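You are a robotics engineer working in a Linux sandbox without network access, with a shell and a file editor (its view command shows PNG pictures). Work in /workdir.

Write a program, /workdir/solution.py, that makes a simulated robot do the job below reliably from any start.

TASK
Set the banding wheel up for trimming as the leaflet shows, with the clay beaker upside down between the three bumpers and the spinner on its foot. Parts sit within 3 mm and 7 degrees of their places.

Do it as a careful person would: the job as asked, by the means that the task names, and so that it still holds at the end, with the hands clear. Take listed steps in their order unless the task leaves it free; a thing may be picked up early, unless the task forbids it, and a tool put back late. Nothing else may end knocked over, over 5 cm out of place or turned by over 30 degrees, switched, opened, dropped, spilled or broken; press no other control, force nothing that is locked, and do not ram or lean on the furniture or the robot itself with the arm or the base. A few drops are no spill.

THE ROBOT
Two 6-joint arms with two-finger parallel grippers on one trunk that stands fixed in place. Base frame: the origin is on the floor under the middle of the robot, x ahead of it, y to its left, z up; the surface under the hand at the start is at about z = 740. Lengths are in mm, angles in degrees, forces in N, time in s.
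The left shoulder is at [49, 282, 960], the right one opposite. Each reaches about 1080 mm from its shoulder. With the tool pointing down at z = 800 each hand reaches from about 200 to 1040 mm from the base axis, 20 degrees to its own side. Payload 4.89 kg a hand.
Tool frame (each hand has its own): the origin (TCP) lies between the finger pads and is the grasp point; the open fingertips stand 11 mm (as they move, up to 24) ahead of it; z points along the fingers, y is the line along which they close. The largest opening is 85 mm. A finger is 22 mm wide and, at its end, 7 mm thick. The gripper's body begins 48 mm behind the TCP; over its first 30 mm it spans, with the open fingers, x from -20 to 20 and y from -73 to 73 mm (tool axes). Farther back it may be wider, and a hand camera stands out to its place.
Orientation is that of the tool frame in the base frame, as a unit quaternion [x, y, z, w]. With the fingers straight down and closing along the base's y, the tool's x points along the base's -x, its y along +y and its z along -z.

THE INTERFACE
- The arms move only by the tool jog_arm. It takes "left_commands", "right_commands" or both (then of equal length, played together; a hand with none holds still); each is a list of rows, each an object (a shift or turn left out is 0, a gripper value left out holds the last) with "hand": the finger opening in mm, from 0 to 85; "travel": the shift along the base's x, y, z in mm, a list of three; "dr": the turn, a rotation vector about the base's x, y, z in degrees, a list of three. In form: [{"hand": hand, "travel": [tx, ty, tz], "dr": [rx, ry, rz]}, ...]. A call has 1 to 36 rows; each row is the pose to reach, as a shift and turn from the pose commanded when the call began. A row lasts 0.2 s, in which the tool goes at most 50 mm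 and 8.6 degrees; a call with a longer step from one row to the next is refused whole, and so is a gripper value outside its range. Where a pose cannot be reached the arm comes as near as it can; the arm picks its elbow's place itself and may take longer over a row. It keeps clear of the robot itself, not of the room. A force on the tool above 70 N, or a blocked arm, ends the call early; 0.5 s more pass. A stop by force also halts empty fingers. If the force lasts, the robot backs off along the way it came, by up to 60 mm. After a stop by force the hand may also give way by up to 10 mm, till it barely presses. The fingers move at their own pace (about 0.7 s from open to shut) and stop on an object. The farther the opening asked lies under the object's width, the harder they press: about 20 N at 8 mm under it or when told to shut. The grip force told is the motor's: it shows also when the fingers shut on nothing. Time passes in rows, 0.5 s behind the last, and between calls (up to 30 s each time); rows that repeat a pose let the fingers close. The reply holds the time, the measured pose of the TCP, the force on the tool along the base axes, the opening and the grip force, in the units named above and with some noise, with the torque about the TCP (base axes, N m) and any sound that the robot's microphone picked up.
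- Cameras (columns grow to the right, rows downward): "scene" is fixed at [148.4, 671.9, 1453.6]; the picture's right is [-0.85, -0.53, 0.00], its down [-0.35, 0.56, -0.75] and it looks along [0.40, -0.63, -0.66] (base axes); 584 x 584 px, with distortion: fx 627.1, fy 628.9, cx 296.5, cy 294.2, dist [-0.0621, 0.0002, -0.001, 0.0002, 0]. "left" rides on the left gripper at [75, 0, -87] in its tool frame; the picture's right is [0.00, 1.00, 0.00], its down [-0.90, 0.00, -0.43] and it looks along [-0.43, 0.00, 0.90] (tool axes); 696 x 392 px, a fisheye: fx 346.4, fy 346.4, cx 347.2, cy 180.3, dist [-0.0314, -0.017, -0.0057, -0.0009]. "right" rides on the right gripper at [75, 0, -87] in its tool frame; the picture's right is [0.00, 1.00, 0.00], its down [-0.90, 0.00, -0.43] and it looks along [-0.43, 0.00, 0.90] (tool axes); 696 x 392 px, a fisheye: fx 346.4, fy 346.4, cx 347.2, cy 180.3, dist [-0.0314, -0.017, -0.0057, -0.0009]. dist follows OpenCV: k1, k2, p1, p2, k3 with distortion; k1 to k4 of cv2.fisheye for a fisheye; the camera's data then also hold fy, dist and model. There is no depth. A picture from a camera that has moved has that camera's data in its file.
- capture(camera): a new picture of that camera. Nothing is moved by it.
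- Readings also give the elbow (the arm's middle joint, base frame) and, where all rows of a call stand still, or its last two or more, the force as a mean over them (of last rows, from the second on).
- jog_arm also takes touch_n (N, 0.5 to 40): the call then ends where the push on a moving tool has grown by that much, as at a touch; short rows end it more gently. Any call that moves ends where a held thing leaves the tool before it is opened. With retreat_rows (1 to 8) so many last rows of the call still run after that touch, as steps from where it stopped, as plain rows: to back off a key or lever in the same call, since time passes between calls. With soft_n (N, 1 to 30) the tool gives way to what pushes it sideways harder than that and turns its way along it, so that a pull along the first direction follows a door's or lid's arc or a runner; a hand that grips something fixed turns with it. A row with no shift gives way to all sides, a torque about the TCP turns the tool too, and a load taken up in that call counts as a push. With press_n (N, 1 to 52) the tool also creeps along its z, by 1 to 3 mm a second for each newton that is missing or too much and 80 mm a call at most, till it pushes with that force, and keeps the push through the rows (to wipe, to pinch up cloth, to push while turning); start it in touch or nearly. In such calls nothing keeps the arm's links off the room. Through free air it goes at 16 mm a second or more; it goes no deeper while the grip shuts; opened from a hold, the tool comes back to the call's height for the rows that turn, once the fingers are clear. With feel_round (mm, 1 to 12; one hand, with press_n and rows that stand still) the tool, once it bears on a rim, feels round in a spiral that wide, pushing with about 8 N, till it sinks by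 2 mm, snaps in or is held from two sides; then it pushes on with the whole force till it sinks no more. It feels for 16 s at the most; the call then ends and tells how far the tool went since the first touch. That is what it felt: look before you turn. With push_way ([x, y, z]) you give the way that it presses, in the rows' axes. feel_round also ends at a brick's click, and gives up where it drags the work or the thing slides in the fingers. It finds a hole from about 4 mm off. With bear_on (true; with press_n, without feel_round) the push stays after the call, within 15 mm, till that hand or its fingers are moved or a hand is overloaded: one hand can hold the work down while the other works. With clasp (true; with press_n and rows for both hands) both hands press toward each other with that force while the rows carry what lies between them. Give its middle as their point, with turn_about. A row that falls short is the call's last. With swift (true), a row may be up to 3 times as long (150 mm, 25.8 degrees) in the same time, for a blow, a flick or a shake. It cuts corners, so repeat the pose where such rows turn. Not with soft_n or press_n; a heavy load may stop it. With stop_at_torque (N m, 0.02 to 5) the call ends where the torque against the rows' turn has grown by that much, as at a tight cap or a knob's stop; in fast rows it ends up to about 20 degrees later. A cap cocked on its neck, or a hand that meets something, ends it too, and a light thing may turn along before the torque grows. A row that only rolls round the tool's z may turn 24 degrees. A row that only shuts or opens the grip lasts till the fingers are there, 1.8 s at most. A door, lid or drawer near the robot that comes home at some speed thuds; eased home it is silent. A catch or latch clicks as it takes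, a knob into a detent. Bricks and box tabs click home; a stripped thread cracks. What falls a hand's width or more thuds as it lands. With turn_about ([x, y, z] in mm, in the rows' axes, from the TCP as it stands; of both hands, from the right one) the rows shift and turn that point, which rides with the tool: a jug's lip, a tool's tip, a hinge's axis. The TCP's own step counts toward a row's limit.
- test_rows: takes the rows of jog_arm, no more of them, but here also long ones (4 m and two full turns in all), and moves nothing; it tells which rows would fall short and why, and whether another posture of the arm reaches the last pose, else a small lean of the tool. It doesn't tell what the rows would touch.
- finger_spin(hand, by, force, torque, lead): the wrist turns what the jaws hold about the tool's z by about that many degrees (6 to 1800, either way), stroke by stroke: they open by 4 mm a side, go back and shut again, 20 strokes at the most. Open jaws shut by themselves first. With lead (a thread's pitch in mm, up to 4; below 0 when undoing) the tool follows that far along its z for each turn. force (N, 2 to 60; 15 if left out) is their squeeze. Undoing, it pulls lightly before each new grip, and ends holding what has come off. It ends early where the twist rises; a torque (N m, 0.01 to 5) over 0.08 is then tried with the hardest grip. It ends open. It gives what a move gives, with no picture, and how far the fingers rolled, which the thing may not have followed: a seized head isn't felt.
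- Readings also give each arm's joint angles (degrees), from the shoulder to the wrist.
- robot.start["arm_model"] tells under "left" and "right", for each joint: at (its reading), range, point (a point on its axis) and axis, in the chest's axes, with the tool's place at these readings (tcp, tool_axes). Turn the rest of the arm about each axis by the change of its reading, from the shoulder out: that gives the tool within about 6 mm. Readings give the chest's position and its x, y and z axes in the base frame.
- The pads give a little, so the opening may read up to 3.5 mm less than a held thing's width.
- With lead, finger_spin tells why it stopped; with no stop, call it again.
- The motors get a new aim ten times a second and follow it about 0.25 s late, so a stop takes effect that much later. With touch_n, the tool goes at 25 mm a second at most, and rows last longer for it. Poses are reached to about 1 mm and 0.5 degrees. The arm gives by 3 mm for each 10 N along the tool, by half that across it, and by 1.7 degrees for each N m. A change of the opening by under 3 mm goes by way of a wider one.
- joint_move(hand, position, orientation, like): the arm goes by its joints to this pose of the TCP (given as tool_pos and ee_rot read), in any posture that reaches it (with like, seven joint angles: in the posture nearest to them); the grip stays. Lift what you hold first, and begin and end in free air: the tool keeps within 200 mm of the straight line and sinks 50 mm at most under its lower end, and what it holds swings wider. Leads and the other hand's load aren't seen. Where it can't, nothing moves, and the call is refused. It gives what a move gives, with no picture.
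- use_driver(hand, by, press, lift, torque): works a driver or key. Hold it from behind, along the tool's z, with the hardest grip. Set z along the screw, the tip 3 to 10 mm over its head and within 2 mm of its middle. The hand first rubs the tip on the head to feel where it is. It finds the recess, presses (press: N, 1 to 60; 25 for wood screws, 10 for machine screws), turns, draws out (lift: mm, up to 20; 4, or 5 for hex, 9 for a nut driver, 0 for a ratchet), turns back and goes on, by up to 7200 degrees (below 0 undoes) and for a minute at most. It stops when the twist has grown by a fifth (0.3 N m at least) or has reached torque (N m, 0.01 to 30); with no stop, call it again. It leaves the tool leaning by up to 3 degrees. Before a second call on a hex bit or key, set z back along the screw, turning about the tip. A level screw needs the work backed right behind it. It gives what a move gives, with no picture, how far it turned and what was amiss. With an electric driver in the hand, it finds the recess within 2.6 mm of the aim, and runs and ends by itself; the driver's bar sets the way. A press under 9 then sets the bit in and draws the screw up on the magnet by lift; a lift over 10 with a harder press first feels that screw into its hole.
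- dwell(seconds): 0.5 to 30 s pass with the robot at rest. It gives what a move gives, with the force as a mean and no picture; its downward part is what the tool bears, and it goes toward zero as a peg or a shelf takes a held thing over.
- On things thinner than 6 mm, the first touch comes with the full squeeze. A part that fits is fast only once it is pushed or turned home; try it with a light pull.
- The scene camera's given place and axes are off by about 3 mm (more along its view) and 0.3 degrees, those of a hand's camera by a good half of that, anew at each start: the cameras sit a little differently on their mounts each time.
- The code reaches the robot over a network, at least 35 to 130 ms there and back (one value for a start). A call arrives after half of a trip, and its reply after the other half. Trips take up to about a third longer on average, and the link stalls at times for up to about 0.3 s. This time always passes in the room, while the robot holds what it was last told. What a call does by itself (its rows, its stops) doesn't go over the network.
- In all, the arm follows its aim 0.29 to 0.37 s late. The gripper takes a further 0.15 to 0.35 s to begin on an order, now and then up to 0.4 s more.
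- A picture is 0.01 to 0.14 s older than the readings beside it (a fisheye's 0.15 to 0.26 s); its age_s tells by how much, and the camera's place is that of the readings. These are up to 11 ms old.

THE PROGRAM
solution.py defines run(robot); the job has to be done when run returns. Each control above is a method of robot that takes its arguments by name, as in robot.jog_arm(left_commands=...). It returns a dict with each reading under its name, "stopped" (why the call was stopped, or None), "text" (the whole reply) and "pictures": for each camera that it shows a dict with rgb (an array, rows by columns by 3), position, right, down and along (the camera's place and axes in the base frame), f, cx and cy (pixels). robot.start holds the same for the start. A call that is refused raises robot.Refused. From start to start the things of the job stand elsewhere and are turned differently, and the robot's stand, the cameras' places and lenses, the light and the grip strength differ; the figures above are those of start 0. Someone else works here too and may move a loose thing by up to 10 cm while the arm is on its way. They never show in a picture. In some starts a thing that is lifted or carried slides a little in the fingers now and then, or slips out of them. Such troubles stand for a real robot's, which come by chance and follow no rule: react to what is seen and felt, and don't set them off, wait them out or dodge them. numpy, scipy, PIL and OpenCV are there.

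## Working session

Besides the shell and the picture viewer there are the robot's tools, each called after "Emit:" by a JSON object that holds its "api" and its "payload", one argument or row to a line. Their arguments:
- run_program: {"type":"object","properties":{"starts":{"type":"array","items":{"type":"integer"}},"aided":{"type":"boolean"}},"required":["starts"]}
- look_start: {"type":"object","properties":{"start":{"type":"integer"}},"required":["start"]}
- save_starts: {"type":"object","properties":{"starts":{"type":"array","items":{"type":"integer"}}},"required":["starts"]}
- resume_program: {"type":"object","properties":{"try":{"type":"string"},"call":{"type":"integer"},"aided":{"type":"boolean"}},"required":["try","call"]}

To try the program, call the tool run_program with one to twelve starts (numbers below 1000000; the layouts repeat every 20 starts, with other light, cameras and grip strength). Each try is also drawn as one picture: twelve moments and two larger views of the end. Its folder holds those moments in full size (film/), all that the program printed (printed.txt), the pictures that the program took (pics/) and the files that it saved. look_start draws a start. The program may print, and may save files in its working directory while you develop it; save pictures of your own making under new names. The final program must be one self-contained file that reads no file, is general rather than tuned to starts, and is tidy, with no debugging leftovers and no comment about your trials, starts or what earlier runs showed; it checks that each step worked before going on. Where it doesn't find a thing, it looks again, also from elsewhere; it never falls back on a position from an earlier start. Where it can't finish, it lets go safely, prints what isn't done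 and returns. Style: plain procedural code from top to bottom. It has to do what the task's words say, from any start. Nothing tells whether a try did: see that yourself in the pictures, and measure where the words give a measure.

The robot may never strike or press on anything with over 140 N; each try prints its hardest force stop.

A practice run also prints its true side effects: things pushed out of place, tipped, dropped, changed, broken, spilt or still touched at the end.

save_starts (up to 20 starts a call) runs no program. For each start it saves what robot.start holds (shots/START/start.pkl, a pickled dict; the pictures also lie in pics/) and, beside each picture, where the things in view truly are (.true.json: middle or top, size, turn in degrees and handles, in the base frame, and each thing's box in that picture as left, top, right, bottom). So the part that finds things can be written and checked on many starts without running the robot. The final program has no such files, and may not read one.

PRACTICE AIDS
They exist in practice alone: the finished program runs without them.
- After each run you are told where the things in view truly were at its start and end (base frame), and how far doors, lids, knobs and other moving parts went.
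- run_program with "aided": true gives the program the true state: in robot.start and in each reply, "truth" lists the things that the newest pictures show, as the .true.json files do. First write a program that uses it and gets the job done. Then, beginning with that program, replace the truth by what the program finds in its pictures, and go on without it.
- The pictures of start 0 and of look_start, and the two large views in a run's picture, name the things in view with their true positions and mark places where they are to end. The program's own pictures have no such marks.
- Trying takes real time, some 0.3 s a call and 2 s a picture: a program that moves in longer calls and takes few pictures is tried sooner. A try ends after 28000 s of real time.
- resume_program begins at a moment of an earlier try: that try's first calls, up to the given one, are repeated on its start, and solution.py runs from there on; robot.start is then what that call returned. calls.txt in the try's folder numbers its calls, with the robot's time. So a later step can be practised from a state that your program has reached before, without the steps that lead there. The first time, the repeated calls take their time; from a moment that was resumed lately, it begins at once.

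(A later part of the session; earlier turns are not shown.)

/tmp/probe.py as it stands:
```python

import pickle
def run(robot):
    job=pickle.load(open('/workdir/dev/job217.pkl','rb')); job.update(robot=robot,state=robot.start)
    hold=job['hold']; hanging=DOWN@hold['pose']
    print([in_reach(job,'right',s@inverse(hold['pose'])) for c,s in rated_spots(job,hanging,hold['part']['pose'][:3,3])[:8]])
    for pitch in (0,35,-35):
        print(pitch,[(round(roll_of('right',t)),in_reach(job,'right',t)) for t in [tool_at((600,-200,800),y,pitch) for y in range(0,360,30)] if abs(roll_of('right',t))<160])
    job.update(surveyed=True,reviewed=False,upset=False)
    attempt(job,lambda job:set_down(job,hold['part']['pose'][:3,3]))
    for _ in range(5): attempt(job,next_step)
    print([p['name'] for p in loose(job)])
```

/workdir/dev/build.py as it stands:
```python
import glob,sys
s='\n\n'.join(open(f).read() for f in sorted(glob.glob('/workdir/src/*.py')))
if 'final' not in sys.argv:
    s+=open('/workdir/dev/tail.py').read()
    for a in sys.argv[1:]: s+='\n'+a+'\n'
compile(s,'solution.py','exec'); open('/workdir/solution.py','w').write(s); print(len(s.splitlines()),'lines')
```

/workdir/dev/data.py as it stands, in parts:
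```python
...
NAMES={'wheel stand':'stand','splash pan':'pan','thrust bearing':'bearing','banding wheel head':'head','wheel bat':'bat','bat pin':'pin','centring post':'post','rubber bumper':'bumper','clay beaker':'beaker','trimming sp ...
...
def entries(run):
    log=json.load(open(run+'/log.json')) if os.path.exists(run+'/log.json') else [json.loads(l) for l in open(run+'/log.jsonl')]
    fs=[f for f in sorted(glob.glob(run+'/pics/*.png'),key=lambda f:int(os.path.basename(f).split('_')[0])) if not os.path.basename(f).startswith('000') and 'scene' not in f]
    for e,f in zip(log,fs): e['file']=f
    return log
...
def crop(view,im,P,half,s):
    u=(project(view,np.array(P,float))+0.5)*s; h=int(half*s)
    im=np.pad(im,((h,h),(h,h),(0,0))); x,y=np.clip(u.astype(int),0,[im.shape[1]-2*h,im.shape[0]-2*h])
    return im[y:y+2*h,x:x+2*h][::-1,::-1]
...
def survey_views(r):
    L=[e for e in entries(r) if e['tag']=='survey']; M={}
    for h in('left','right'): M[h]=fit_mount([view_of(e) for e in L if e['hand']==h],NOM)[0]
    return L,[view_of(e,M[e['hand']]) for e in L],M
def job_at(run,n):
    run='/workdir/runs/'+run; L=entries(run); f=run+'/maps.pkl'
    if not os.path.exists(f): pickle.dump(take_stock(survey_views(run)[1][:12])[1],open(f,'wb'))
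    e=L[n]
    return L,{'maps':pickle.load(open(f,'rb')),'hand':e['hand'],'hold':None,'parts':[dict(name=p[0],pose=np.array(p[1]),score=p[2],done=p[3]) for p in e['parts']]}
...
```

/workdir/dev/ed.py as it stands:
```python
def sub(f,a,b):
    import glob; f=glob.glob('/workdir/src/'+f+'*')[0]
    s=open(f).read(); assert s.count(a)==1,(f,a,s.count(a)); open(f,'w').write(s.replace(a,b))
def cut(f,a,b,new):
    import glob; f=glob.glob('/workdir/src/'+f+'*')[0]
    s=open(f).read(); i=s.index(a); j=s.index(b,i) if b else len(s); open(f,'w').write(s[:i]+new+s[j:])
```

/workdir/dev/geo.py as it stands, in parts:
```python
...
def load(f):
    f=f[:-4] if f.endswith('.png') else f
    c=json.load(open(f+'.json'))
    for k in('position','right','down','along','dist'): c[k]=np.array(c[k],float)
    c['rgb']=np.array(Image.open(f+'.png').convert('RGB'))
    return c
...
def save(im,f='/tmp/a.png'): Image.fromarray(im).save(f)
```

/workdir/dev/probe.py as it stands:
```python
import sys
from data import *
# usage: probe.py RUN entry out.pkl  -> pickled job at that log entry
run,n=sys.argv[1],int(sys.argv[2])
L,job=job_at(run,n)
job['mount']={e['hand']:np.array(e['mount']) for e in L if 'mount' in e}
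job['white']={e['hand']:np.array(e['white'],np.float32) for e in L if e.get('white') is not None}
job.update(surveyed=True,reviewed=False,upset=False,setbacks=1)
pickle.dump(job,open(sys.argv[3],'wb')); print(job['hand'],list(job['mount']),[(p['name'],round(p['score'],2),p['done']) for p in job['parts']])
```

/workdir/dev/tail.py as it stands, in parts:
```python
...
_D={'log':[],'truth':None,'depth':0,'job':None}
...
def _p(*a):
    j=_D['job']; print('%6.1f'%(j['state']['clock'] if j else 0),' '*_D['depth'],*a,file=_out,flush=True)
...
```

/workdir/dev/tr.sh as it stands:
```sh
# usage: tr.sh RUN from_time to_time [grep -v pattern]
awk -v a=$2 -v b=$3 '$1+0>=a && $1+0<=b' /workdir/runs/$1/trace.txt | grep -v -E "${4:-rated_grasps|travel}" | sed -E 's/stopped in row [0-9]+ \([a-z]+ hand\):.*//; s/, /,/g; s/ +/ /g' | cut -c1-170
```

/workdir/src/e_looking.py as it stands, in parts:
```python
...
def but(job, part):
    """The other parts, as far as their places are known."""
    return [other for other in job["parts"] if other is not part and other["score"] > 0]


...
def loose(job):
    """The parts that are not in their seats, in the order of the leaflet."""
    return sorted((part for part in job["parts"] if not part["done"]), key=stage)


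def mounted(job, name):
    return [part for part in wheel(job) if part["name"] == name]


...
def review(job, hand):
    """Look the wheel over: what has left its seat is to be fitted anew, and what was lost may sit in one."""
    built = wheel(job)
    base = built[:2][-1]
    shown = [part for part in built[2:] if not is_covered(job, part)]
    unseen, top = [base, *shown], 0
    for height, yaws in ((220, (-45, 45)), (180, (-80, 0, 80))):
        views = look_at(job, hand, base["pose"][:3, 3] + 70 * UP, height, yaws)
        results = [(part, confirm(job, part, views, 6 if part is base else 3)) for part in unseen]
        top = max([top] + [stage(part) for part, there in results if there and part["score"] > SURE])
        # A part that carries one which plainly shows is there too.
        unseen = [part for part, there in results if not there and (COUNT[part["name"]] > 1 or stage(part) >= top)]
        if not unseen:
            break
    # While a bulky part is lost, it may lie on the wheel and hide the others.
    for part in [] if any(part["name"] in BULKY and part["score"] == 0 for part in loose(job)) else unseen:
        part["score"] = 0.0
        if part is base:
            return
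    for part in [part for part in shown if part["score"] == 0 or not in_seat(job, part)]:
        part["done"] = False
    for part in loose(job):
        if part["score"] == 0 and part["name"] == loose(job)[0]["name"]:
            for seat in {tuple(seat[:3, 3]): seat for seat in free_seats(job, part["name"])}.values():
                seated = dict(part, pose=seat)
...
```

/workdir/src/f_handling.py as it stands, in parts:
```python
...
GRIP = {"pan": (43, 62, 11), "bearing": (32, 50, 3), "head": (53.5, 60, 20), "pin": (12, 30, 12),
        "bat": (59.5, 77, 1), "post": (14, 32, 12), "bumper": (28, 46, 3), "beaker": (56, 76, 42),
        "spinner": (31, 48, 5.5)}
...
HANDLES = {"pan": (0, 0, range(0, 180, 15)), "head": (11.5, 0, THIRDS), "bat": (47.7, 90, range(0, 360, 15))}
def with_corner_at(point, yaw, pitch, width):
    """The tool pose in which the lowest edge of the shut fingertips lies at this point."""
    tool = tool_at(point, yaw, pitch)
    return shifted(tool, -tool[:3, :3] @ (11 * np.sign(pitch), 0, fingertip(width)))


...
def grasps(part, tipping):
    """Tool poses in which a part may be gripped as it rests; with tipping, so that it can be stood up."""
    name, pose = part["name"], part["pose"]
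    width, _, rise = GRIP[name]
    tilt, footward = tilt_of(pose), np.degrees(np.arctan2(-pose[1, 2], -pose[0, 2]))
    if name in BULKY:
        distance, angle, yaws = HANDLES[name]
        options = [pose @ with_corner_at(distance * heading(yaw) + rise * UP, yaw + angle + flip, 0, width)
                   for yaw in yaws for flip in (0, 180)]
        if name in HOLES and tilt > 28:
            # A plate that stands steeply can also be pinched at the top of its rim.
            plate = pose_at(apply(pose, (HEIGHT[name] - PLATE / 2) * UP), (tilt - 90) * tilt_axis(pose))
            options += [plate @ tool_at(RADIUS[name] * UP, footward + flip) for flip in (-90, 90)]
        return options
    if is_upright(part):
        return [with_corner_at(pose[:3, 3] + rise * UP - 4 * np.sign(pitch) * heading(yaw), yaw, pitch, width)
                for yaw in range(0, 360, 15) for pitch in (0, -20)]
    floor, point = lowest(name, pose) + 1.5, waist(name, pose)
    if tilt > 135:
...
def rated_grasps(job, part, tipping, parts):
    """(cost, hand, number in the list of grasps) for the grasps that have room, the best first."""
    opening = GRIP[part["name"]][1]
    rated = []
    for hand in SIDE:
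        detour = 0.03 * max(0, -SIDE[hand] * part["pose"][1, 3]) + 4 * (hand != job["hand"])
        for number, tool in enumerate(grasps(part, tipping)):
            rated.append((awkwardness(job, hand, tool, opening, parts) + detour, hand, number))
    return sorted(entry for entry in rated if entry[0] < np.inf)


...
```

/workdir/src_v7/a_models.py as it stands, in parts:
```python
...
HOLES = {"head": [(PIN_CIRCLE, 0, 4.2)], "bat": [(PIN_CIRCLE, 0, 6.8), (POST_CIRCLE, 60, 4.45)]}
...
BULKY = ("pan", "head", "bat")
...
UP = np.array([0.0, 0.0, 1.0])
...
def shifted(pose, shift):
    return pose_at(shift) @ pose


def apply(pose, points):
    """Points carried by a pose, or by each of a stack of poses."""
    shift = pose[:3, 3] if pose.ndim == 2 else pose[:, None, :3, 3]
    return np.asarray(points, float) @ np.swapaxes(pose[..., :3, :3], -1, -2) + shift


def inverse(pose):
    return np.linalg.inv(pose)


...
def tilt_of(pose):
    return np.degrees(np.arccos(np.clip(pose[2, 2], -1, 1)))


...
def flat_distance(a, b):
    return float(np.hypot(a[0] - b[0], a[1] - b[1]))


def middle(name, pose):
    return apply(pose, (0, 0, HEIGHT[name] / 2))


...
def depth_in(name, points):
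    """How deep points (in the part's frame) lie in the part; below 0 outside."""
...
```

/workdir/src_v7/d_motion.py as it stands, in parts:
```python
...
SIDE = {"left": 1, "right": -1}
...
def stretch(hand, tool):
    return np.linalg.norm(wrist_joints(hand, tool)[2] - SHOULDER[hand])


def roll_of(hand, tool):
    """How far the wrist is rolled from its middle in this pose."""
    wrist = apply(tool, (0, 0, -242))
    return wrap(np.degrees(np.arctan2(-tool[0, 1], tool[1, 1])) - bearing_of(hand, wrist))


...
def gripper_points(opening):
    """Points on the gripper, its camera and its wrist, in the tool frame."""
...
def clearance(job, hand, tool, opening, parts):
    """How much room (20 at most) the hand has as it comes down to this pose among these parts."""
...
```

Emit:
{"api": "run_program", "payload": {
  "starts": [240,241,243,246],
  "aided": true
}}

```text
start 240: the program ran to its end; ended at 715 s after 353 calls; force stops 0; side effects: none; picture: runs/038_start240/film.png
truly, at the start (base frame, mm): wheel stand middle [563.0, -34.0, 781.0], turned -97.0 degrees; splash pan middle [358.0, 119.0, 768.0], turned -179.0 degrees; thrust bearing middle [689.0, -409.0, 746.0], turned -60.0 degrees; banding wheel head middle [343.0, -128.0, 756.0], turned 168.0 degrees; wheel bat middle [476.0, -400.0, 763.0], turned -73.0 degrees; bat pin middle [690.0, -180.0, 758.0], turned -90.0 degrees; centring post middle [783.0, -267.0, 761.0], turned 36.0 degrees; rubber bumper middle [729.0, -17.0, 748.0], turned -137.0 degrees; bat pin middle [704.0, -66.0, 752.0], turned 172.0 degrees; centring post middle [820.0, -317.0, 761.0], turned 159.0 degrees; rubber bumper middle [743.0, 319.0, 748.0], turned 149.0 degrees; bat pin middle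 [690.0, -250.0, 758.0], turned -90.0 degrees; centring post middle [738.0, -129.0, 761.0], turned -66.0 degrees; rubber bumper middle [624.0, 326.0, 748.0], turned -88.0 degrees; clay beaker middle [559.0, 366.0, 773.0], turned -77.0 degrees; trimming spinner middle [568.0, 267.0, 747.0], turned -132.0 degrees
truly, at the end (base frame, mm): splash pan middle [563.0, -33.0, 788.0], turned -136.0 degrees; banding wheel head middle [563.0, -34.0, 818.0], turned 179.0 degrees; wheel bat middle [563.0, -33.0, 839.0], turned -60.0 degrees; bat pin middle [618.0, -2.0, 837.0], turned -75.0 degrees; centring post middle [783.0, -267.0, 761.0], turned 36.0 degrees; rubber bumper middle [729.0, -17.0, 748.0], turned -137.0 degrees; bat pin middle [509.0, -2.0, 837.0], turned -112.0 degrees; centring post middle [820.0, -317.0, 761.0], turned 159.0 degrees; rubber bumper middle [743.0, 319.0, 748.0], turned 149.0 degrees; bat pin middle [563.0, -96.0, 837.0], turned -76.0 degrees; centring post middle [738.0, -129.0, 761.0], turned -66.0 degrees; rubber bumper middle [624.0, 326.0, 748.0], turned -88.0 degrees; clay beaker middle [559.0, 366.0, 773.0], turned -77.0 degrees; trimming spinner middle [568.0, 267.0, 747.0], turned -132.0 degrees; parts board middle [710.0, -255.0, 747.0], turned -90.0 degrees; bat rest middle [477.0, -400.0, 749.0], turned -73.0 degrees
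staged pan [-15.2, 14.7, 0.0]
Setback: staged release of the pan
Setback: the left hand met something on its way down
staged head [-41.1, -17.5, 0.0]
Setback: staged release of the head
staged bat [-7.1, 76.8, 0.0]
Setback: staged release of the bat
bat is on at 714.6
SystemError('stop')

start 241: the program ran to its end; ended at 889 s after 307 calls; force stops 0; side effects: none; picture: runs/038_start241/film.png
truly, at the start (base frame, mm): wheel stand middle [374.0, 17.0, 781.0], turned -104.0 degrees; splash pan middle [439.0, 240.0, 768.0], turned 177.0 degrees; thrust bearing middle [690.0, -349.0, 746.0], turned -167.0 degrees; banding wheel head middle [433.0, -173.0, 756.0], turned 9.0 degrees; wheel bat middle [565.0, -405.0, 763.0], turned -88.0 degrees; bat pin middle [690.0, -130.0, 758.0], turned -90.0 degrees; centring post middle [786.0, -244.0, 761.0], turned -111.0 degrees; rubber bumper middle [646.0, 80.0, 748.0], turned 15.0 degrees; bat pin middle [592.0, -101.0, 752.0], turned -38.0 degrees; centring post middle [530.0, 75.0, 761.0], turned -92.0 degrees; rubber bumper middle [640.0, 307.0, 748.0], turned -121.0 degrees; bat pin middle [690.0, -200.0, 758.0], turned -90.0 degrees; centring post middle [481.0, 24.0, 761.0], turned -131.0 degrees; rubber bumper middle [682.0, 418.0, 748.0], turned -88.0 degrees; clay beaker middle [435.0, 431.0, 773.0], turned -62.0 degrees; trimming spinner middle [623.0, 369.0, 747.0], turned -140.0 degrees
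truly, at the end (base frame, mm): wheel stand middle [400.0, 78.0, 781.0], turned -104.0 degrees; splash pan middle [334.0, 126.0, 811.0], turned 177.0 degrees; thrust bearing middle [690.0, -349.0, 746.0], turned -167.0 degrees; banding wheel head middle [433.0, -173.0, 756.0], turned 9.0 degrees; wheel bat middle [565.0, -405.0, 763.0], turned -88.0 degrees; bat pin middle [690.0, -130.0, 758.0], turned -90.0 degrees; centring post middle [786.0, -244.0, 761.0], turned -111.0 degrees; rubber bumper middle [646.0, 80.0, 748.0], turned 15.0 degrees; bat pin middle [592.0, -101.0, 752.0], turned -38.0 degrees; centring post middle [530.0, 75.0, 761.0], turned -92.0 degrees; rubber bumper middle [640.0, 307.0, 748.0], turned -121.0 degrees; bat pin middle [690.0, -200.0, 758.0], turned -90.0 degrees; centring post middle [539.0, -20.0, 762.0], turned -131.0 degrees; rubber bumper middle [682.0, 418.0, 748.0], turned -88.0 degrees; clay beaker middle [435.0, 431.0, 773.0], turned -62.0 degrees; trimming spinner middle [623.0, 369.0, 747.0], turned -140.0 degrees
staged pan [-6.7, 23.5, 0.0]
Setback: staged release of the pan
Setback: the pan is out of the fingers' reach
Setback: the pan is out of the fingers' reach
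Setback: the pan is out of the fingers' reach
Setback: the pan is out of the fingers' reach
Setback: the pan is out of the fingers' reach
Setback: the pan is out of the fingers' reach
Setback: the pan is out of the fingers' reach
Setback: the pan is out of the fingers' reach
Setback: the pan is out of the fingers' reach
Setback: the pan is out of the fingers' reach
Not done: pan, bearing, head, pin, pin, pin, bat, post, post, post, bumper, bumper, bumper, beaker, spinner

start 243: the program ran to its end; ended at 920 s after 448 calls; force stops 0; side effects: none; picture: runs/038_start243/film.png
truly, at the start (base frame, mm): wheel stand middle [572.0, -35.0, 781.0], turned -107.0 degrees; splash pan middle [586.0, 173.0, 768.0], turned -89.0 degrees; thrust bearing middle [807.0, -310.0, 761.0], turned -180.0 degrees; banding wheel head middle [544.0, -234.0, 756.0], turned 71.0 degrees; wheel bat middle [615.0, -463.0, 763.0], turned -82.0 degrees; bat pin middle [726.0, -99.0, 752.0], turned -8.0 degrees; centring post middle [866.0, -361.0, 761.0], turned 149.0 degrees; rubber bumper middle [754.0, 41.0, 748.0], turned 33.0 degrees; bat pin middle [770.0, -227.0, 758.0], turned -91.0 degrees; centring post middle [799.0, -44.0, 761.0], turned -158.0 degrees; rubber bumper middle [833.0, 214.0, 748.0], turned -113.0 degrees; bat pin middle [769.0, -262.0, 758.0], turned -91.0 degrees; centring post middle [835.0, -142.0, 761.0], turned -172.0 degrees; rubber bumper middle [840.0, 290.0, 748.0], turned -110.0 degrees; clay beaker middle [538.0, 381.0, 773.0], turned -102.0 degrees; trimming spinner middle [640.0, 346.0, 747.0], turned -143.0 degrees
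truly, at the end (base frame, mm): wheel stand middle [510.0, -22.0, 781.0], turned -108.0 degrees; splash pan middle [510.0, -21.0, 788.0], turned -170.0 degrees; banding wheel head middle [510.0, -21.0, 818.0], turned 59.0 degrees; wheel bat middle [510.0, -22.0, 839.0], turned -61.0 degrees; bat pin middle [565.0, 9.0, 837.0], turned 7.0 degrees; rubber bumper middle [754.0, 41.0, 748.0], turned 33.0 degrees; bat pin middle [456.0, 10.0, 837.0], turned -137.0 degrees; centring post middle [799.0, -44.0, 761.0], turned -158.0 degrees; rubber bumper middle [833.0, 214.0, 748.0], turned -113.0 degrees; bat pin middle [509.0, -85.0, 837.0], turned -75.0 degrees; centring post middle [835.0, -142.0, 761.0], turned -172.0 degrees; rubber bumper middle [840.0, 290.0, 748.0], turned -110.0 degrees; clay beaker middle [538.0, 381.0, 773.0], turned -102.0 degrees; trimming spinner middle [640.0, 346.0, 747.0], turned -143.0 degrees; parts board middle [790.0, -268.0, 747.0], turned -91.0 degrees
staged pan [-16.7, -39.0, 0.0]
Setback: staged release of the pan
staged head [-31.3, -53.9, 0.0]
Setback: staged release of the head
Setback: the fingers met something on their way down to the head
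staged bat [-10.5, -42.4, 0.0]
Setback: staged release of the bat
bat is on at 919.9
SystemError('stop')

start 246: the program ran to its end; ended at 1008 s after 351 calls; force stops 0; side effects: none; picture: runs/038_start246/film.png
truly, at the start (base frame, mm): wheel stand middle [509.0, -137.0, 781.0], turned -174.0 degrees; splash pan middle [513.0, 75.0, 768.0], turned -91.0 degrees; thrust bearing middle [672.0, -149.0, 746.0], turned -65.0 degrees; banding wheel head middle [428.0, -326.0, 756.0], turned -28.0 degrees; wheel bat middle [495.0, -542.0, 763.0], turned -92.0 degrees; bat pin middle [605.0, -170.0, 752.0], turned -153.0 degrees; centring post middle [692.0, -87.0, 761.0], turned -42.0 degrees; rubber bumper middle [656.0, 43.0, 748.0], turned -163.0 degrees; bat pin middle [709.0, -329.0, 758.0], turned -94.0 degrees; centring post middle [752.0, -221.0, 761.0], turned 16.0 degrees; rubber bumper middle [720.0, 166.0, 748.0], turned -123.0 degrees; bat pin middle [707.0, -364.0, 758.0], turned -94.0 degrees; centring post middle [842.0, -379.0, 761.0], turned -94.0 degrees; rubber bumper middle [668.0, 306.0, 748.0], turned -123.0 degrees; clay beaker middle [460.0, 301.0, 773.0], turned 26.0 degrees; trimming spinner middle [585.0, 257.0, 747.0], turned -101.0 degrees
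truly, at the end (base frame, mm): wheel stand middle [430.0, -102.0, 781.0], turned -174.0 degrees; splash pan middle [430.0, -101.0, 792.0], turned -134.0 degrees; thrust bearing middle [430.0, -102.0, 796.0], turned -48.0 degrees; banding wheel head middle [422.0, -32.0, 810.0], turned 1.0 degrees; wheel bat middle [495.0, -542.0, 763.0], turned -92.0 degrees; bat pin middle [740.0, -20.0, 753.0], turned -138.0 degrees; centring post middle [692.0, -87.0, 761.0], turned -42.0 degrees; rubber bumper middle [656.0, 43.0, 748.0], turned -163.0 degrees; bat pin middle [709.0, -329.0, 758.0], turned -94.0 degrees; centring post middle [752.0, -221.0, 761.0], turned 16.0 degrees; rubber bumper middle [720.0, 166.0, 748.0], turned -123.0 degrees; bat pin middle [707.0, -364.0, 758.0], turned -94.0 degrees; centring post middle [842.0, -379.0, 761.0], turned -94.0 degrees; rubber bumper middle [668.0, 306.0, 748.0], turned -123.0 degrees; clay beaker middle [460.0, 301.0, 773.0], turned 26.0 degrees; trimming spinner middle [585.0, 257.0, 747.0], turned -101.0 degrees
staged pan [-19.9, 77.9, 0.0]
Setback: staged release of the pan
staged head [-8.7, 59.4, 0.0]
Setback: staged release of the head
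Setback: the head is out of the fingers' reach
Setback: the head is out of the fingers' reach
Setback: the head is out of the fingers' reach
Setback: the head is out of the fingers' reach
Setback: the head is out of the fingers' reach
Setback: the head is out of the fingers' reach
Setback: the head is out of the fingers' reach
Setback: the head is out of the fingers' reach
Setback: the head is out of the fingers' reach
Setback: the head is out of the fingers' reach
Not done: head, pin, pin, pin, bat, post, post, post, bumper, bumper, bumper, beaker, spinner
```

```bash
cd /workdir; for s in 240 241 243 246; do echo "=== $s"; grep -n -E "STAGED|search:|!!|relocate|set_down|rated_grasps: (pan|head|bat)|stand@" runs/038_start$s/trace.txt | sed -E 's/^[0-9]+://; s/, /,/g; s/ +/ /g' | cut -c1-150 | awk '!/rated_grasps/ || !seen[$3 $4 $5]++' | head -24; done
```

```text
=== 240
 stand@[563.4,-33.9,781.6] t0 s0.77 ERR[0.4,0.1,0.6] T0
 74.0 confirm: #13 True stand@[563.1,-33.7,781.6] t0 s0.78 ERR[0.1,0.3,0.6] T0
 74.0 rated_grasps: head tip=False [(4.1,'l',3),(4.3,'r',0)]
 74.0 rated_grasps: pan tip=False [(0.1,'l',21),(0.4,'l',23)]
 92.6 STAGED pan [-15.2,14.7,0.0]
 94.3 !! fit_part RuntimeError('staged release of the pan')
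 105.5 confirm: #18 False stand@[563.1,-33.7,781.6] t0 s0.78 ERR[0.1,0.3,0.6] T0
 117.5 !! travel RuntimeError('the left hand met something on its way down')
 125.7 confirm: #21 False stand@[563.1,-33.7,781.6] t0 s0.78 ERR[0.1,0.3,0.6] T0
 144.0 confirm: #24 False stand@[563.1,-33.7,781.6] t0 s0.78 ERR[0.1,0.3,0.6] T0
 194.1 search: True pan@[468.6,-25.3,806.2] t27 s0.67 ERR[0.6,-0.3,-1.8] T27
 194.1 relocate ======== pan cpu 70
 194.1 rated_grasps: pan tip=False [(11.6,'l',19),(12.0,'l',17)]
 212.7 set_down 
 238.2 confirm: #36 True stand@[563.1,-33.8,781.6] t0 s0.75 ERR[0.1,0.2,0.6] T0
 238.2 rated_grasps: pan tip=False [(0.2,'l',0),(0.2,'l',23)]
 317.8 rated_grasps: head tip=False [(0.3,'r',0),(4.4,'r',5)]
 335.8 STAGED head [-41.1,-17.5,0.0]
 337.7 !! fit_part RuntimeError('staged release of the head')
 412.8 search: True head@[518.8,-54.0,812.6] t6 s0.87 ERR[-0.2,0.0,0.6] T6 dyaw0.5
 412.8 relocate ======== head cpu 125
 412.8 rated_grasps: head tip=False [(2.6,'r',0),(10.1,'l',0)]
 428.8 set_down 
 452.0 rated_grasps: head tip=False [(0.4,'r',0),(1.4,'r',5)]
=== 241
 stand@[372.9,17.0,781.6] t0 s0.82 ERR[-1.1,0.0,0.6] T0
 70.4 confirm: #13 True stand@[374.3,16.9,781.6] t0 s0.67 ERR[0.3,-0.1,0.6] T0
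 70.4 rated_grasps: head tip=False [(4.7,'r',5),(5.1,'r',0)]
 70.4 relocate ======== post cpu 35
 85.9 set_down 
 107.2 confirm: #21 False stand@[374.3,16.9,781.6] t0 s0.67 ERR[-25.7,-61.1,0.6] T0
 119.3 confirm: #24 False stand@[374.3,16.9,781.6] t0 s0.67 ERR[-25.7,-61.1,0.6] T0
 119.3 search stand@[374.3,16.9,781.6] t0 s0.00 ERR[-25.7,-61.1,0.6] T0
 130.8 spot: #27 True stand@[399.8,78.7,781.6] t0 s0.63 ERR[-0.2,0.7,0.6] T0
 130.8 inspect stand@[399.8,78.7,781.6] t0 s0.63 ERR[-0.2,0.7,0.6] T0
 138.8 spot: #29 True stand@[399.3,78.0,781.6] t0 s0.76 ERR[-0.7,0.0,0.6] T0
 138.8 inspect: True stand@[399.3,78.0,781.6] t0 s0.76 ERR[-0.7,0.0,0.6] T0
 138.8 search: True stand@[399.3,78.0,781.6] t0 s0.76 ERR[-0.7,0.0,0.6] T0
 146.5 confirm: #31 True stand@[399.6,78.0,781.6] t0 s0.76 ERR[-0.4,-0.0,0.6] T0
 146.5 rated_grasps: pan tip=False [(0.2,'l',0),(0.2,'l',23)]
 163.9 STAGED pan [-6.7,23.5,0.0]
 165.6 !! fit_part RuntimeError('staged release of the pan')
 176.1 confirm: #36 False stand@[399.6,78.0,781.6] t0 s0.76 ERR[-0.4,-0.0,0.6] T0
 193.7 confirm: #39 False stand@[399.6,78.0,781.6] t0 s0.76 ERR[-0.4,-0.0,0.6] T0
 239.8 search: True pan@[334.5,125.7,809.0] t30 s0.74 ERR[0.5,-0.3,-2.0] T30
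 239.8 relocate ======== pan cpu 71
 239.8 rated_grasps: pan tip=False []
 239.8 !! pick RuntimeError("the pan is out of the fingers' reach")
 252.6 confirm: #46 False stand@[399.6,78.0,781.6] t0 s0.76 ERR[-0.4,-0.0,0.6] T0
=== 243
 stand@[572.0,-35.8,781.6] t0 s0.76 ERR[0.0,-0.8,0.6] T0
 71.5 confirm: #13 True stand@[572.0,-35.5,781.6] t0 s0.67 ERR[-0.0,-0.5,0.6] T0
 71.5 rated_grasps: head tip=False [(4.8,'r',3),(5.0,'r',0)]
 71.5 rated_grasps: pan tip=False [(0.1,'l',23),(0.4,'l',0)]
 92.2 STAGED pan [-16.7,-39.0,0.0]
 94.1 !! fit_part RuntimeError('staged release of the pan')
 113.2 confirm: #18 False stand@[572.0,-35.5,781.6] t0 s0.67 ERR[62.0,-13.5,0.6] T0
 127.0 confirm: #21 False stand@[572.0,-35.5,781.6] t0 s0.67 ERR[62.0,-13.5,0.6] T0
 177.8 search: True pan@[587.8,-73.3,806.9] t27 s0.50 ERR[-0.2,-0.3,-1.1] T28
 177.8 relocate ======== pan cpu 73
 177.8 rated_grasps: pan tip=False [(12.9,'r',10),(13.1,'r',17)]
 198.1 set_down 
 233.4 confirm: #33 False stand@[572.0,-35.5,781.6] t0 s0.67 ERR[62.0,-13.5,0.6] T0
 245.7 confirm: #36 False stand@[572.0,-35.5,781.6] t0 s0.67 ERR[62.0,-13.5,0.6] T0
 245.7 search stand@[572.0,-35.5,781.6] t0 s0.00 ERR[62.0,-13.5,0.6] T0
 257.5 spot: #39 True stand@[509.4,-21.8,781.6] t0 s0.68 ERR[-0.6,0.2,0.6] T0
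 257.5 inspect stand@[509.4,-21.8,781.6] t0 s0.68 ERR[-0.6,0.2,0.6] T0
 266.4 spot: #41 True stand@[509.5,-22.0,781.6] t0 s0.68 ERR[-0.5,0.0,0.6] T0
 266.4 inspect: True stand@[509.5,-22.0,781.6] t0 s0.68 ERR[-0.5,0.0,0.6] T0
 266.4 search: True stand@[509.5,-22.0,781.6] t0 s0.68 ERR[-0.5,0.0,0.6] T0
 274.6 confirm: #43 True stand@[509.5,-21.8,781.6] t0 s0.68 ERR[-0.5,0.2,0.6] T0
 274.6 rated_grasps: pan tip=False [(0.1,'l',6),(0.4,'l',8)]
 367.3 rated_grasps: head tip=False [(0.8,'r',3),(1.0,'r',0)]
 389.7 STAGED head [-31.3,-53.9,0.0]
=== 246
 stand@[508.7,-136.9,781.6] t0 s0.63 ERR[-0.3,0.1,0.6] T0
 73.5 confirm: #13 True stand@[509.7,-136.9,781.6] t0 s0.69 ERR[0.7,0.1,0.6] T0
 73.5 rated_grasps: head tip=False [(4.2,'r',5),(5.5,'r',0)]
 73.5 relocate ======== pin cpu 45
 88.7 set_down 
 112.1 confirm: #20 False stand@[509.7,-136.9,781.6] t0 s0.69 ERR[79.7,-34.9,0.6] T0
 124.3 confirm: #23 False stand@[509.7,-136.9,781.6] t0 s0.69 ERR[79.7,-34.9,0.6] T0
 124.3 search stand@[509.7,-136.9,781.6] t0 s0.00 ERR[79.7,-34.9,0.6] T0
 138.7 spot: #26 True stand@[429.3,-101.3,781.6] t0 s0.61 ERR[-0.7,0.7,0.6] T0
 138.7 inspect stand@[429.3,-101.3,781.6] t0 s0.61 ERR[-0.7,0.7,0.6] T0
 148.3 spot: #28 True stand@[430.1,-102.3,781.6] t0 s0.56 ERR[0.1,-0.3,0.6] T0
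 148.3 inspect: True stand@[430.1,-102.3,781.6] t0 s0.56 ERR[0.1,-0.3,0.6] T0
 148.3 search: True stand@[430.1,-102.3,781.6] t0 s0.56 ERR[0.1,-0.3,0.6] T0
 160.5 confirm: #30 True stand@[430.4,-101.7,781.6] t0 s0.73 ERR[0.4,0.3,0.6] T0
 160.5 rated_grasps: pan tip=False [(0.2,'l',21),(0.3,'l',23)]
 176.1 STAGED pan [-19.9,77.9,0.0]
 178.0 !! fit_part RuntimeError('staged release of the pan')
 188.9 confirm: #35 True stand@[430.3,-102.0,781.6] t0 s0.33 ERR[0.3,0.0,0.6] T0
 209.0 search: True pan@[405.2,-2.3,791.8] t16 s0.65 ERR[0.2,-0.3,-2.2] T17
 209.0 relocate ======== pan cpu 53
 209.0 rated_grasps: pan tip=False [(6.8,'l',21),(7.2,'l',23)]
 223.8 set_down 
 247.4 confirm: #47 True stand@[430.2,-101.5,781.6] t0 s0.75 ERR[0.2,0.5,0.6] T0
 247.4 rated_grasps: pan tip=False [(0.2,'l',21),(0.3,'l',19)]
```

```bash
cd /workdir; python3 - <<'E'
from PIL import Image
import glob
ims=[Image.open(f'runs/038_start{s}/film.png').crop((0,600,1280,1000)) for s in (241,246)]
W=Image.new('RGB',(1280,800)); [W.paste(i,(0,400*k)) for k,i in enumerate(ims)]; W.save('/tmp/a.png')
E
```

```text
(no output)
```

View /tmp/a.png

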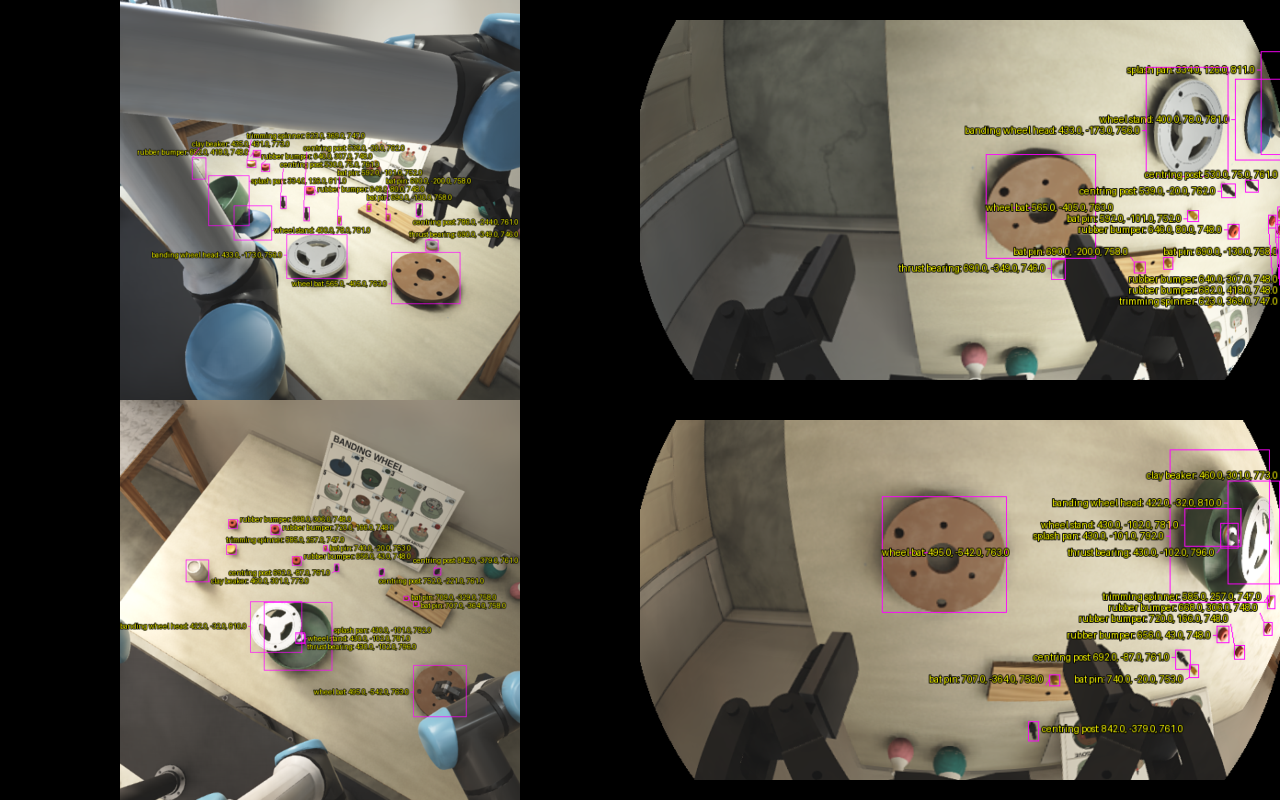

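```bash
cd /workdir; bash dev/tr.sh 038_start246 330 520 "travel" | sed -n '/STAGED/,$p' | head -24; echo; bash dev/tr.sh 038_start243 389 600 "travel|rated" | head -40; cd dev; OMP_NUM_THREADS=1 python3 - <<'E'
from data import *
for run,name in(('038_start246','head'),('038_start241','pan')):
    L=entries('/workdir/runs/'+run)
    n=[i for i,e in enumerate(L) if any(p[0]==name and p[2]>0 and not p[3] and tilt_of(np.array(p[1]))>2 and 'held' not in e for p in e['parts'])][-1]
    L,job=job_at(run,n); part=[p for p in job['parts'] if p['name']==name][0]
    print(run,n,middle(name,part['pose']),tilt_of(part['pose']),part['pose'][:3,2],[(t['name'],t['centre'],t['tilt']) for t in L[n]['truth'] if NAMES.get(t['name']) in BULKY])
    for hand in SIDE:
        print(hand,[(round(roll_of(hand,t)),round(stretch(hand,shifted(t,70*UP))),round(clearance(job,hand,t,GRIP[name][1],but(job,part)),1)) for t in grasps(part,False)[::1 if name=='head' else 4]])
E
```

```text
 345.9 STAGED head [-8.7,59.4,0.0]
 347.9 !! fit_part RuntimeError('staged release of the head')
 347.9 recover 
 351.7 review 
 358.9 confirm: #65 True pan@[430.7,-101.9,788.3] t0 s0.42 ERR[0.7,-0.9,-3.7] T4
 358.9 confirm: #65 True bearing@[429.7,-100.0,796.0] t0 s0.33 ERR[-0.3,2.0,0.0] T0
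 358.9 confirm: #65 False head@[430.7,-101.9,818.0] t0 s0.00 ERR[8.7,-69.9,8.0] T6 dyaw-16.0
 358.9 search head@[420.6,-42.2,854.7] t0 s0.00 ERR[-1.4,-10.2,44.7] T6 dyaw-0.8
 369.9 spot: #68 True head@[421.8,-32.1,807.8] t6 s0.65 ERR[-0.2,-0.1,-2.2] T6 dyaw0.3
 369.9 inspect head@[421.8,-32.1,807.8] t6 s0.65 ERR[-0.2,-0.1,-2.2] T6 dyaw0.3
 408.1 spot: #70 True head@[421.5,-31.9,808.2] t6 s0.72 ERR[-0.5,0.1,-1.8] T6 dyaw0.3
 408.1 inspect: True head@[421.5,-31.9,808.2] t6 s0.72 ERR[-0.5,0.1,-1.8] T6 dyaw0.3
 408.1 search: True head@[421.5,-31.9,808.2] t6 s0.72 ERR[-0.5,0.1,-1.8] T6 dyaw0.3
 408.1 relocate ======== head cpu 102
 408.1 pick head@[421.5,-31.9,808.2] t6 s0.72 ERR[-0.5,0.1,-1.8] T6 dyaw0.3
 408.1 rated_grasps: head tip=False []
 408.1 !! pick RuntimeError("the head is out of the fingers' reach")
 408.1 recover 
 414.6 review 
 422.6 confirm: #72 True pan@[429.8,-101.5,788.3] t0 s0.41 ERR[-0.2,-0.5,-3.7] T4
 422.6 confirm: #72 False bearing@[429.7,-100.0,796.0] t0 s0.33 ERR[-0.3,2.0,0.0] T0
 434.8 confirm: #75 False bearing@[429.7,-100.0,796.0] t0 s0.33 ERR[-0.3,2.0,0.0] T0
 434.8 confirm: #75 False head@[429.8,-101.5,818.0] t0 s0.00 ERR[7.8,-69.5,8.0] T6 dyaw-16.0
 434.8 search head@[421.5,-31.9,808.2] t6 s0.00 ERR[-0.5,0.1,-1.8] T6 dyaw0.3

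 389.7 STAGED head [-31.3,-53.9,0.0]
 391.4 !! fit_part RuntimeError('staged release of the head')
 391.4 recover 
 395.3 review 
 402.3 confirm: #61 True pan@[511.6,-22.5,788.3] t0 s0.36 ERR[2.6,0.5,-2.7] T4
 402.3 confirm: #61 False bearing@[510.3,-22.0,796.0] t0 s0.48 ERR[0.3,0.0,0.0] T0
 414.8 confirm: #64 False bearing@[510.3,-22.0,796.0] t0 s0.48 ERR[0.3,0.0,0.0] T0
 414.8 confirm: #64 False head@[511.6,-22.5,818.0] t0 s0.00 ERR[34.6,61.5,8.0] T6 dyaw-44.0
 414.8 search head@[479.8,-76.1,855.1] t1 s0.00 ERR[2.8,7.9,45.1] T6 dyaw1.2
 429.7 spot: #67 True head@[477.0,-83.7,810.3] t6 s0.78 ERR[-0.0,0.3,0.3] T6 dyaw-0.2
 429.7 inspect head@[477.0,-83.7,810.3] t6 s0.78 ERR[-0.0,0.3,0.3] T6 dyaw-0.2
 468.0 spot: #69 True head@[476.9,-83.8,809.9] t6 s0.85 ERR[-0.1,0.2,-0.1] T6 dyaw-0.2
 468.0 inspect: True head@[476.9,-83.8,809.9] t6 s0.85 ERR[-0.1,0.2,-0.1] T6 dyaw-0.2
 468.0 search: True head@[476.9,-83.8,809.9] t6 s0.85 ERR[-0.1,0.2,-0.1] T6 dyaw-0.2
 468.0 relocate ======== head cpu 124
 468.0 pick head@[476.9,-83.8,809.9] t6 s0.85 ERR[-0.1,0.2,-0.1] T6 dyaw-0.2
 476.7 confirm: #70 True head@[476.8,-83.5,809.9] t6 s0.98 ERR[-0.2,0.5,-0.1] T6 dyaw-0.2
 479.3 move: touch=6 -> True at [472.3,-72.0,838.8] foot F[0.0,0.6,1.5] gap 60.5 
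 479.3 !! pick RuntimeError('the fingers met something on their way down to the head')
 479.3 recover 
 481.6 review 
 490.2 confirm: #72 True pan@[511.5,-22.5,788.3] t0 s0.36 ERR[2.5,0.5,-2.7] T4
 490.2 confirm: #72 False bearing@[510.3,-22.0,796.0] t0 s0.48 ERR[0.3,0.0,0.0] T0
 502.8 confirm: #75 False bearing@[510.3,-22.0,796.0] t0 s0.48 ERR[0.3,0.0,0.0] T0
 502.8 confirm: #75 False head@[511.5,-22.5,818.0] t0 s0.00 ERR[35.5,60.5,8.0] T6 dyaw-44.0
 502.8 search head@[476.8,-83.5,809.9] t6 s0.00 ERR[0.8,-0.5,-0.1] T6 dyaw-0.2
 515.2 spot: #78 True head@[476.7,-83.7,810.3] t6 s0.80 ERR[0.7,-0.7,0.3] T6 dyaw-0.4
 515.2 inspect head@[476.7,-83.7,810.3] t6 s0.80 ERR[0.7,-0.7,0.3] T6 dyaw-0.4
 553.8 spot: #80 True head@[476.7,-83.9,810.2] t6 s0.86 ERR[0.7,-0.9,0.2] T6 dyaw-0.5
 553.8 inspect: True head@[476.7,-83.9,810.2] t6 s0.86 ERR[0.7,-0.9,0.2] T6 dyaw-0.5
 553.8 search: True head@[476.7,-83.9,810.2] t6 s0.86 ERR[0.7,-0.9,0.2] T6 dyaw-0.5
 553.8 relocate ======== head cpu 183
 553.8 pick head@[476.7,-83.9,810.2] t6 s0.86 ERR[0.7,-0.9,0.2] T6 dyaw-0.5
 562.8 confirm: #81 True head@[476.3,-83.5,809.9] t6 s0.98 ERR[0.3,-0.5,-0.1] T6 dyaw-0.5
 565.6 move: touch=6 -> False at [475.0,-74.9,835.9] foot F[-0.2,0.6,-1.3] gap 59.9 
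 565.6 confirm: #82 True head@[476.5,-83.5,809.9] t6 s0.96 ERR[0.5,-0.5,-0.1] T6 dyaw-0.5
 565.6 align: [0.37,0.76,-0.64] aim [476.49,-72.44,815.36]
 569.1 track: #83 head@[477.1,-83.6,834.6] t6 s0.95 ERR[0.1,0.4,0.6] T6 dyaw-0.2 in hand [10.89,0.01,41.42] axis [0.3,-0.0] gap 54.2
 569.1 pick: head@[477.1,-83.6,834.6] t6 s0.95 ERR[0.1,0.4,0.6] T6 dyaw-0.2
 569.1 set_down 
038_start246 136 [421.9  -32.25 807.78] 5.856821402670088 [-0.02  0.1   0.99] [('splash pan', [430.0, -101.0, 792.0], 4), ('banding wheel head', [422.0, -32.0, 810.0], 6), ('wheel bat', [495.0, -542.0, 763.0], 0)]
left [(7, 483, np.float64(-1.8)), (-173, 483, np.float64(-1.8)), (126, 463, np.float64(-1.0)), (-54, 463, np.float64(-1.0)), (-111, 471, np.float64(-0.9)), (69, 471, np.float64(-0.9))]
right [(-63, 471, np.float64(-1.8)), (117, 471, np.float64(-1.8)), (55, 476, np.float64(-1.0)), (-125, 476, np.float64(-1.0)), (176, 458, np.float64(-0.9)), (-4, 458, np.float64(-0.9))]
038_start241 134 [334.51 125.86 808.99] 29.537874120127142 [-0.41  0.27  0.87] [('splash pan', [334.0, 126.0, 811.0], 30), ('banding wheel head', [433.0, -173.0, 756.0], 0), ('wheel bat', [565.0, -405.0, 763.0], 0)]
left [(21, 186, np.float64(-19.7)), (51, 186, np.float64(-19.7)), (84, 186, np.float64(-19.7)), (118, 186, np.float64(-19.7)), (147, 186, np.float64(-19.7)), (174, 186, np.float64(-19.7))]
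right [(-67, 540, np.float64(-9.6)), (-37, 540, np.float64(-9.3)), (-3, 540, np.float64(-3.6)), (30, 540, np.float64(-3.6)), (60, 540, np.float64(-3.6)), (87, 540, np.float64(-3.6))]
```

```bash
cd /workdir/dev; python3 - <<'E'
from ed import *
sub('f_','''        distance, angle, yaws = HANDLES[name]
''','''        distance, angle, yaws = HANDLES[name]
        # Under the windows of a head that lies askew there may be the pan's rim.
        rise += 4 * (name == "head" and tilt > 2)
''')
sub('f_','''        if name in HOLES and tilt > 28:
''','''        if name == "pan" and tilt > 15:
            options.append(with_corner_at(apply(pose, rise * UP), footward, 0, width))
        if name in HOLES and tilt > 28:
''')
sub('e_','''    unseen, top = [base, *shown], 0
''','''    # A bulky part that is lost may lie on the wheel, where it hides others and stands in the hand's way.
    obscured = any(part["name"] in BULKY and part["score"] == 0 for part in loose(job))
    unseen, top = [base, *shown], 0
''')
sub('e_','''        if not unseen:
            break
    # While a bulky part is lost, it may lie on the wheel and hide the others.
    for part in [] if any(part["name"] in BULKY and part["score"] == 0 for part in loose(job)) else unseen:
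''','''        if obscured or not unseen:
            break
    for part in [] if obscured else unseen:
''')
E
awk 'length>120' ../src/*.py; OMP_NUM_THREADS=1 python3 probe.py 038_start246 64 job246.pkl;  OMP_NUM_THREADS=1 python3 probe.py 038_start241 35 job241.pkl; grep -E " (34[5-9]|35[0-5])\.[0-9] s" ../runs/038_start246/calls.txt; echo;  grep -E " (16[3-9]|17[0-3])\.[0-9] s" ../runs/038_start241/calls.txt; bash tr.sh 038_start241 163 177 X
OMP_NUM_THREADS=1 python3 - <<'E'
from data import *
for run,name,n in(('038_start246','head',136),('038_start241','pan',134)):
    L,job=job_at(run,n); part=[p for p in job['parts'] if p['name']==name][0]
    print(rated_grasps(job,part,False,but(job,part))[:4])
E
cd ..; cat > dev/stop.py <<'E'
import pickle
def survey(job): job.update(pickle.load(open(_PKL,'rb'))); _D['job']=job
_attempt2=attempt
def attempt(job,action):
    if mounted(job,_UNTIL): print(_UNTIL,'is on at',job['state']['clock']); raise SystemError('stop')
    return _attempt2(job,action)
_run2=_run
def run(robot):
    try: _run2(robot)
    except (SystemError,TimeoutError) as e: print(repr(e))
    except Exception: _p(_tb.format_exc()); print(_tb.format_exc()[-600:])
E
python3 dev/build.py "_LIMIT=750; _UNTIL='head'; _PKL='/workdir/dev/job246.pkl'" "exec(open('/workdir/dev/stop.py').read())"
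```

```text
right ['left', 'right'] [('stand', 0.75, True), ('pan', 0.55, True), ('head', 0.0, False), ('bat', 0.84, False), ('beaker', 0.77, False), ('spinner', 0.85, False), ('bumper', 0.94, False), ('bumper', 0.92, False), ('bumper', 0.91, False), ('pin', 0.83, False), ('pin', 0.82, False), ('pin', 0.87, False), ('post', 0.73, False), ('post', 0.72, False), ('post', 0.7, False), ('bearing', 0.47, True)]
left ['left'] [('stand', 0.76, True), ('pan', 0.0, False), ('head', 0.86, False), ('bat', 0.84, False), ('beaker', 0.76, False), ('spinner', 0.9, False), ('bumper', 0.94, False), ('bumper', 0.91, False), ('bumper', 0.9, False), ('pin', 0.92, False), ('pin', 0.85, False), ('pin', 0.78, False), ('post', 0.86, False), ('post', 0.87, False), ('post', 0.75, False), ('bearing', 0.73, False)]
191 345.9 s jog_arm
192 347.9 s jog_arm
193 349.4 s dwell
194 351.7 s jog_arm
195 354.9 s jog_arm
196 354.9 s capture

88 163.9 s jog_arm
89 165.6 s jog_arm
90 167.2 s dwell
91 169.5 s jog_arm
92 172.3 s jog_arm
93 172.4 s capture
 163.9 STAGED pan [-6.7,23.5,0.0]
 165.6 !! fit_part RuntimeError('staged release of the pan')
 165.6 recover 
 169.5 review 
 169.5 travel left [400.0,76.0,943.0] roll -45 lean 0
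 172.3 travel left [402.0,79.0,943.0] roll 45 lean 0
 176.1 confirm: #36 False stand@[399.6,78.0,781.6] t0 s0.76 ERR[-0.4,-0.0,0.6] T0
 176.1 travel left [394.0,63.0,903.0] roll -78 lean 0
[]
[(np.float64(0.15391133606454474), 'left', 24), (np.float64(10.0332641096449), 'right', 24)]
1825 lines
```

```bash
cd /workdir/dev; OMP_NUM_THREADS=1 python3 - <<'E'
from data import *
L,job=job_at('038_start246',136); part=[p for p in job['parts'] if p['name']=='head'][0]
pan=job['parts'][1]; print(pan['pose'][:3,3],middle('head',part['pose']))
for t in grasps(part,False)[::2]:
    P=apply(t,gripper_points(60))
    for o in but(job,part):
        d=depth_in(o['name'],apply(inverse(o['pose']),P))
        if d.max()>-3: print(o['name'],d.max(),P[d.argmax()],gripper_points(60)[d.argmax()],flat_distance(P[d.argmax()],pan['pose'][:3,3]))
E
```

```text
[ 431.1  -101.61  760.  ] [421.9  -32.25 807.78]
pan 1.25 [453.08  -5.9  815.39] [-3.67 37.5  19.02] 98.20304840279275
pan 0.75 [458.73  -8.16 815.76] [-11.   -37.5   19.02] 97.44782962729977
pan 1.25 [405.76  -6.04 814.22] [ 11.   -30.    19.02] 98.87111063829371
```

```bash
cd /workdir/dev; python3 - <<'E'
from ed import *
sub('f_','''    opening = GRIP[part["name"]][1]
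    rated = []
''','''    opening, rated = GRIP[part["name"]][1], []
    if part["name"] == "head" and 2 < tilt_of(part["pose"]) < 15:
        # It may press the pan's rim down, and itself keeps the fingers off that.
        parts = [other for other in parts if other["name"] != "pan"]
''')
s=open('probe.py').read().replace("job.update(surveyed","""if len(job['mount'])<2:
    _,V,M=survey_views('/workdir/runs/'+run)
    for h in M:
        job['mount'].setdefault(h,M[h]); job['white'].setdefault(h,np.median([v['white'] for v in V if v['e']['hand']==h],0))
job.update(surveyed""")
open('probe.py','w').write(s)
E
OMP_NUM_THREADS=1 python3 probe.py 038_start241 35 job241.pkl | cut -c1-60; cd ..; python3 dev/build.py "_LIMIT=750; _UNTIL='head'; _PKL='/workdir/dev/job246.pkl'" "exec(open('/workdir/dev/stop.py').read())"
```

```text
left ['left', 'right'] [('stand', 0.76, True), ('pan', 0.0, 
1827 lines
```

Emit:
{"api": "resume_program", "payload": {
  "try": "038_start246",
  "call": 194,
  "aided": true
}}

```text
start 246: the program ran to its end; ended at 480 s after 55 calls; force stops 0; side effects: none; picture: runs/039_start246/film.png
truly, at the start (base frame, mm): wheel stand middle [509.0, -137.0, 781.0], turned -174.0 degrees; splash pan middle [513.0, 75.0, 768.0], turned -91.0 degrees; thrust bearing middle [672.0, -149.0, 746.0], turned -65.0 degrees; banding wheel head middle [428.0, -326.0, 756.0], turned -28.0 degrees; wheel bat middle [495.0, -542.0, 763.0], turned -92.0 degrees; bat pin middle [605.0, -170.0, 752.0], turned -153.0 degrees; centring post middle [692.0, -87.0, 761.0], turned -42.0 degrees; rubber bumper middle [656.0, 43.0, 748.0], turned -163.0 degrees; bat pin middle [709.0, -329.0, 758.0], turned -94.0 degrees; centring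 post middle [752.0, -221.0, 761.0], turned 16.0 degrees; rubber bumper middle [720.0, 166.0, 748.0], turned -123.0 degrees; bat pin middle [707.0, -364.0, 758.0], turned -94.0 degrees; centring post middle [842.0, -379.0, 761.0], turned -94.0 degrees; rubber bumper middle [668.0, 306.0, 748.0], turned -123.0 degrees; clay beaker middle [460.0, 301.0, 773.0], turned 26.0 degrees; trimming spinner middle [585.0, 257.0, 747.0], turned -101.0 degrees
truly, at the end (base frame, mm): splash pan middle [430.0, -103.0, 788.0], turned -134.0 degrees; banding wheel head middle [430.0, -102.0, 818.0], turned -15.0 degrees; wheel bat middle [495.0, -542.0, 763.0], turned -92.0 degrees; bat pin middle [740.0, -20.0, 753.0], turned -138.0 degrees; centring post middle [692.0, -87.0, 761.0], turned -42.0 degrees; rubber bumper middle [656.0, 43.0, 748.0], turned -163.0 degrees; bat pin middle [709.0, -329.0, 758.0], turned -94.0 degrees; centring post middle [752.0, -221.0, 761.0], turned 16.0 degrees; rubber bumper middle [720.0, 166.0, 748.0], turned -123.0 degrees; bat pin middle [707.0, -364.0, 758.0], turned -94.0 degrees; centring post middle [842.0, -379.0, 761.0], turned -94.0 degrees; rubber bumper middle [668.0, 306.0, 748.0], turned -123.0 degrees; clay beaker middle [460.0, 301.0, 773.0], turned 26.0 degrees; trimming spinner middle [585.0, 257.0, 747.0], turned -101.0 degrees; parts board middle [726.0, -370.0, 747.0], turned -94.0 degrees
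head is on at 479.5
SystemError('stop')
```

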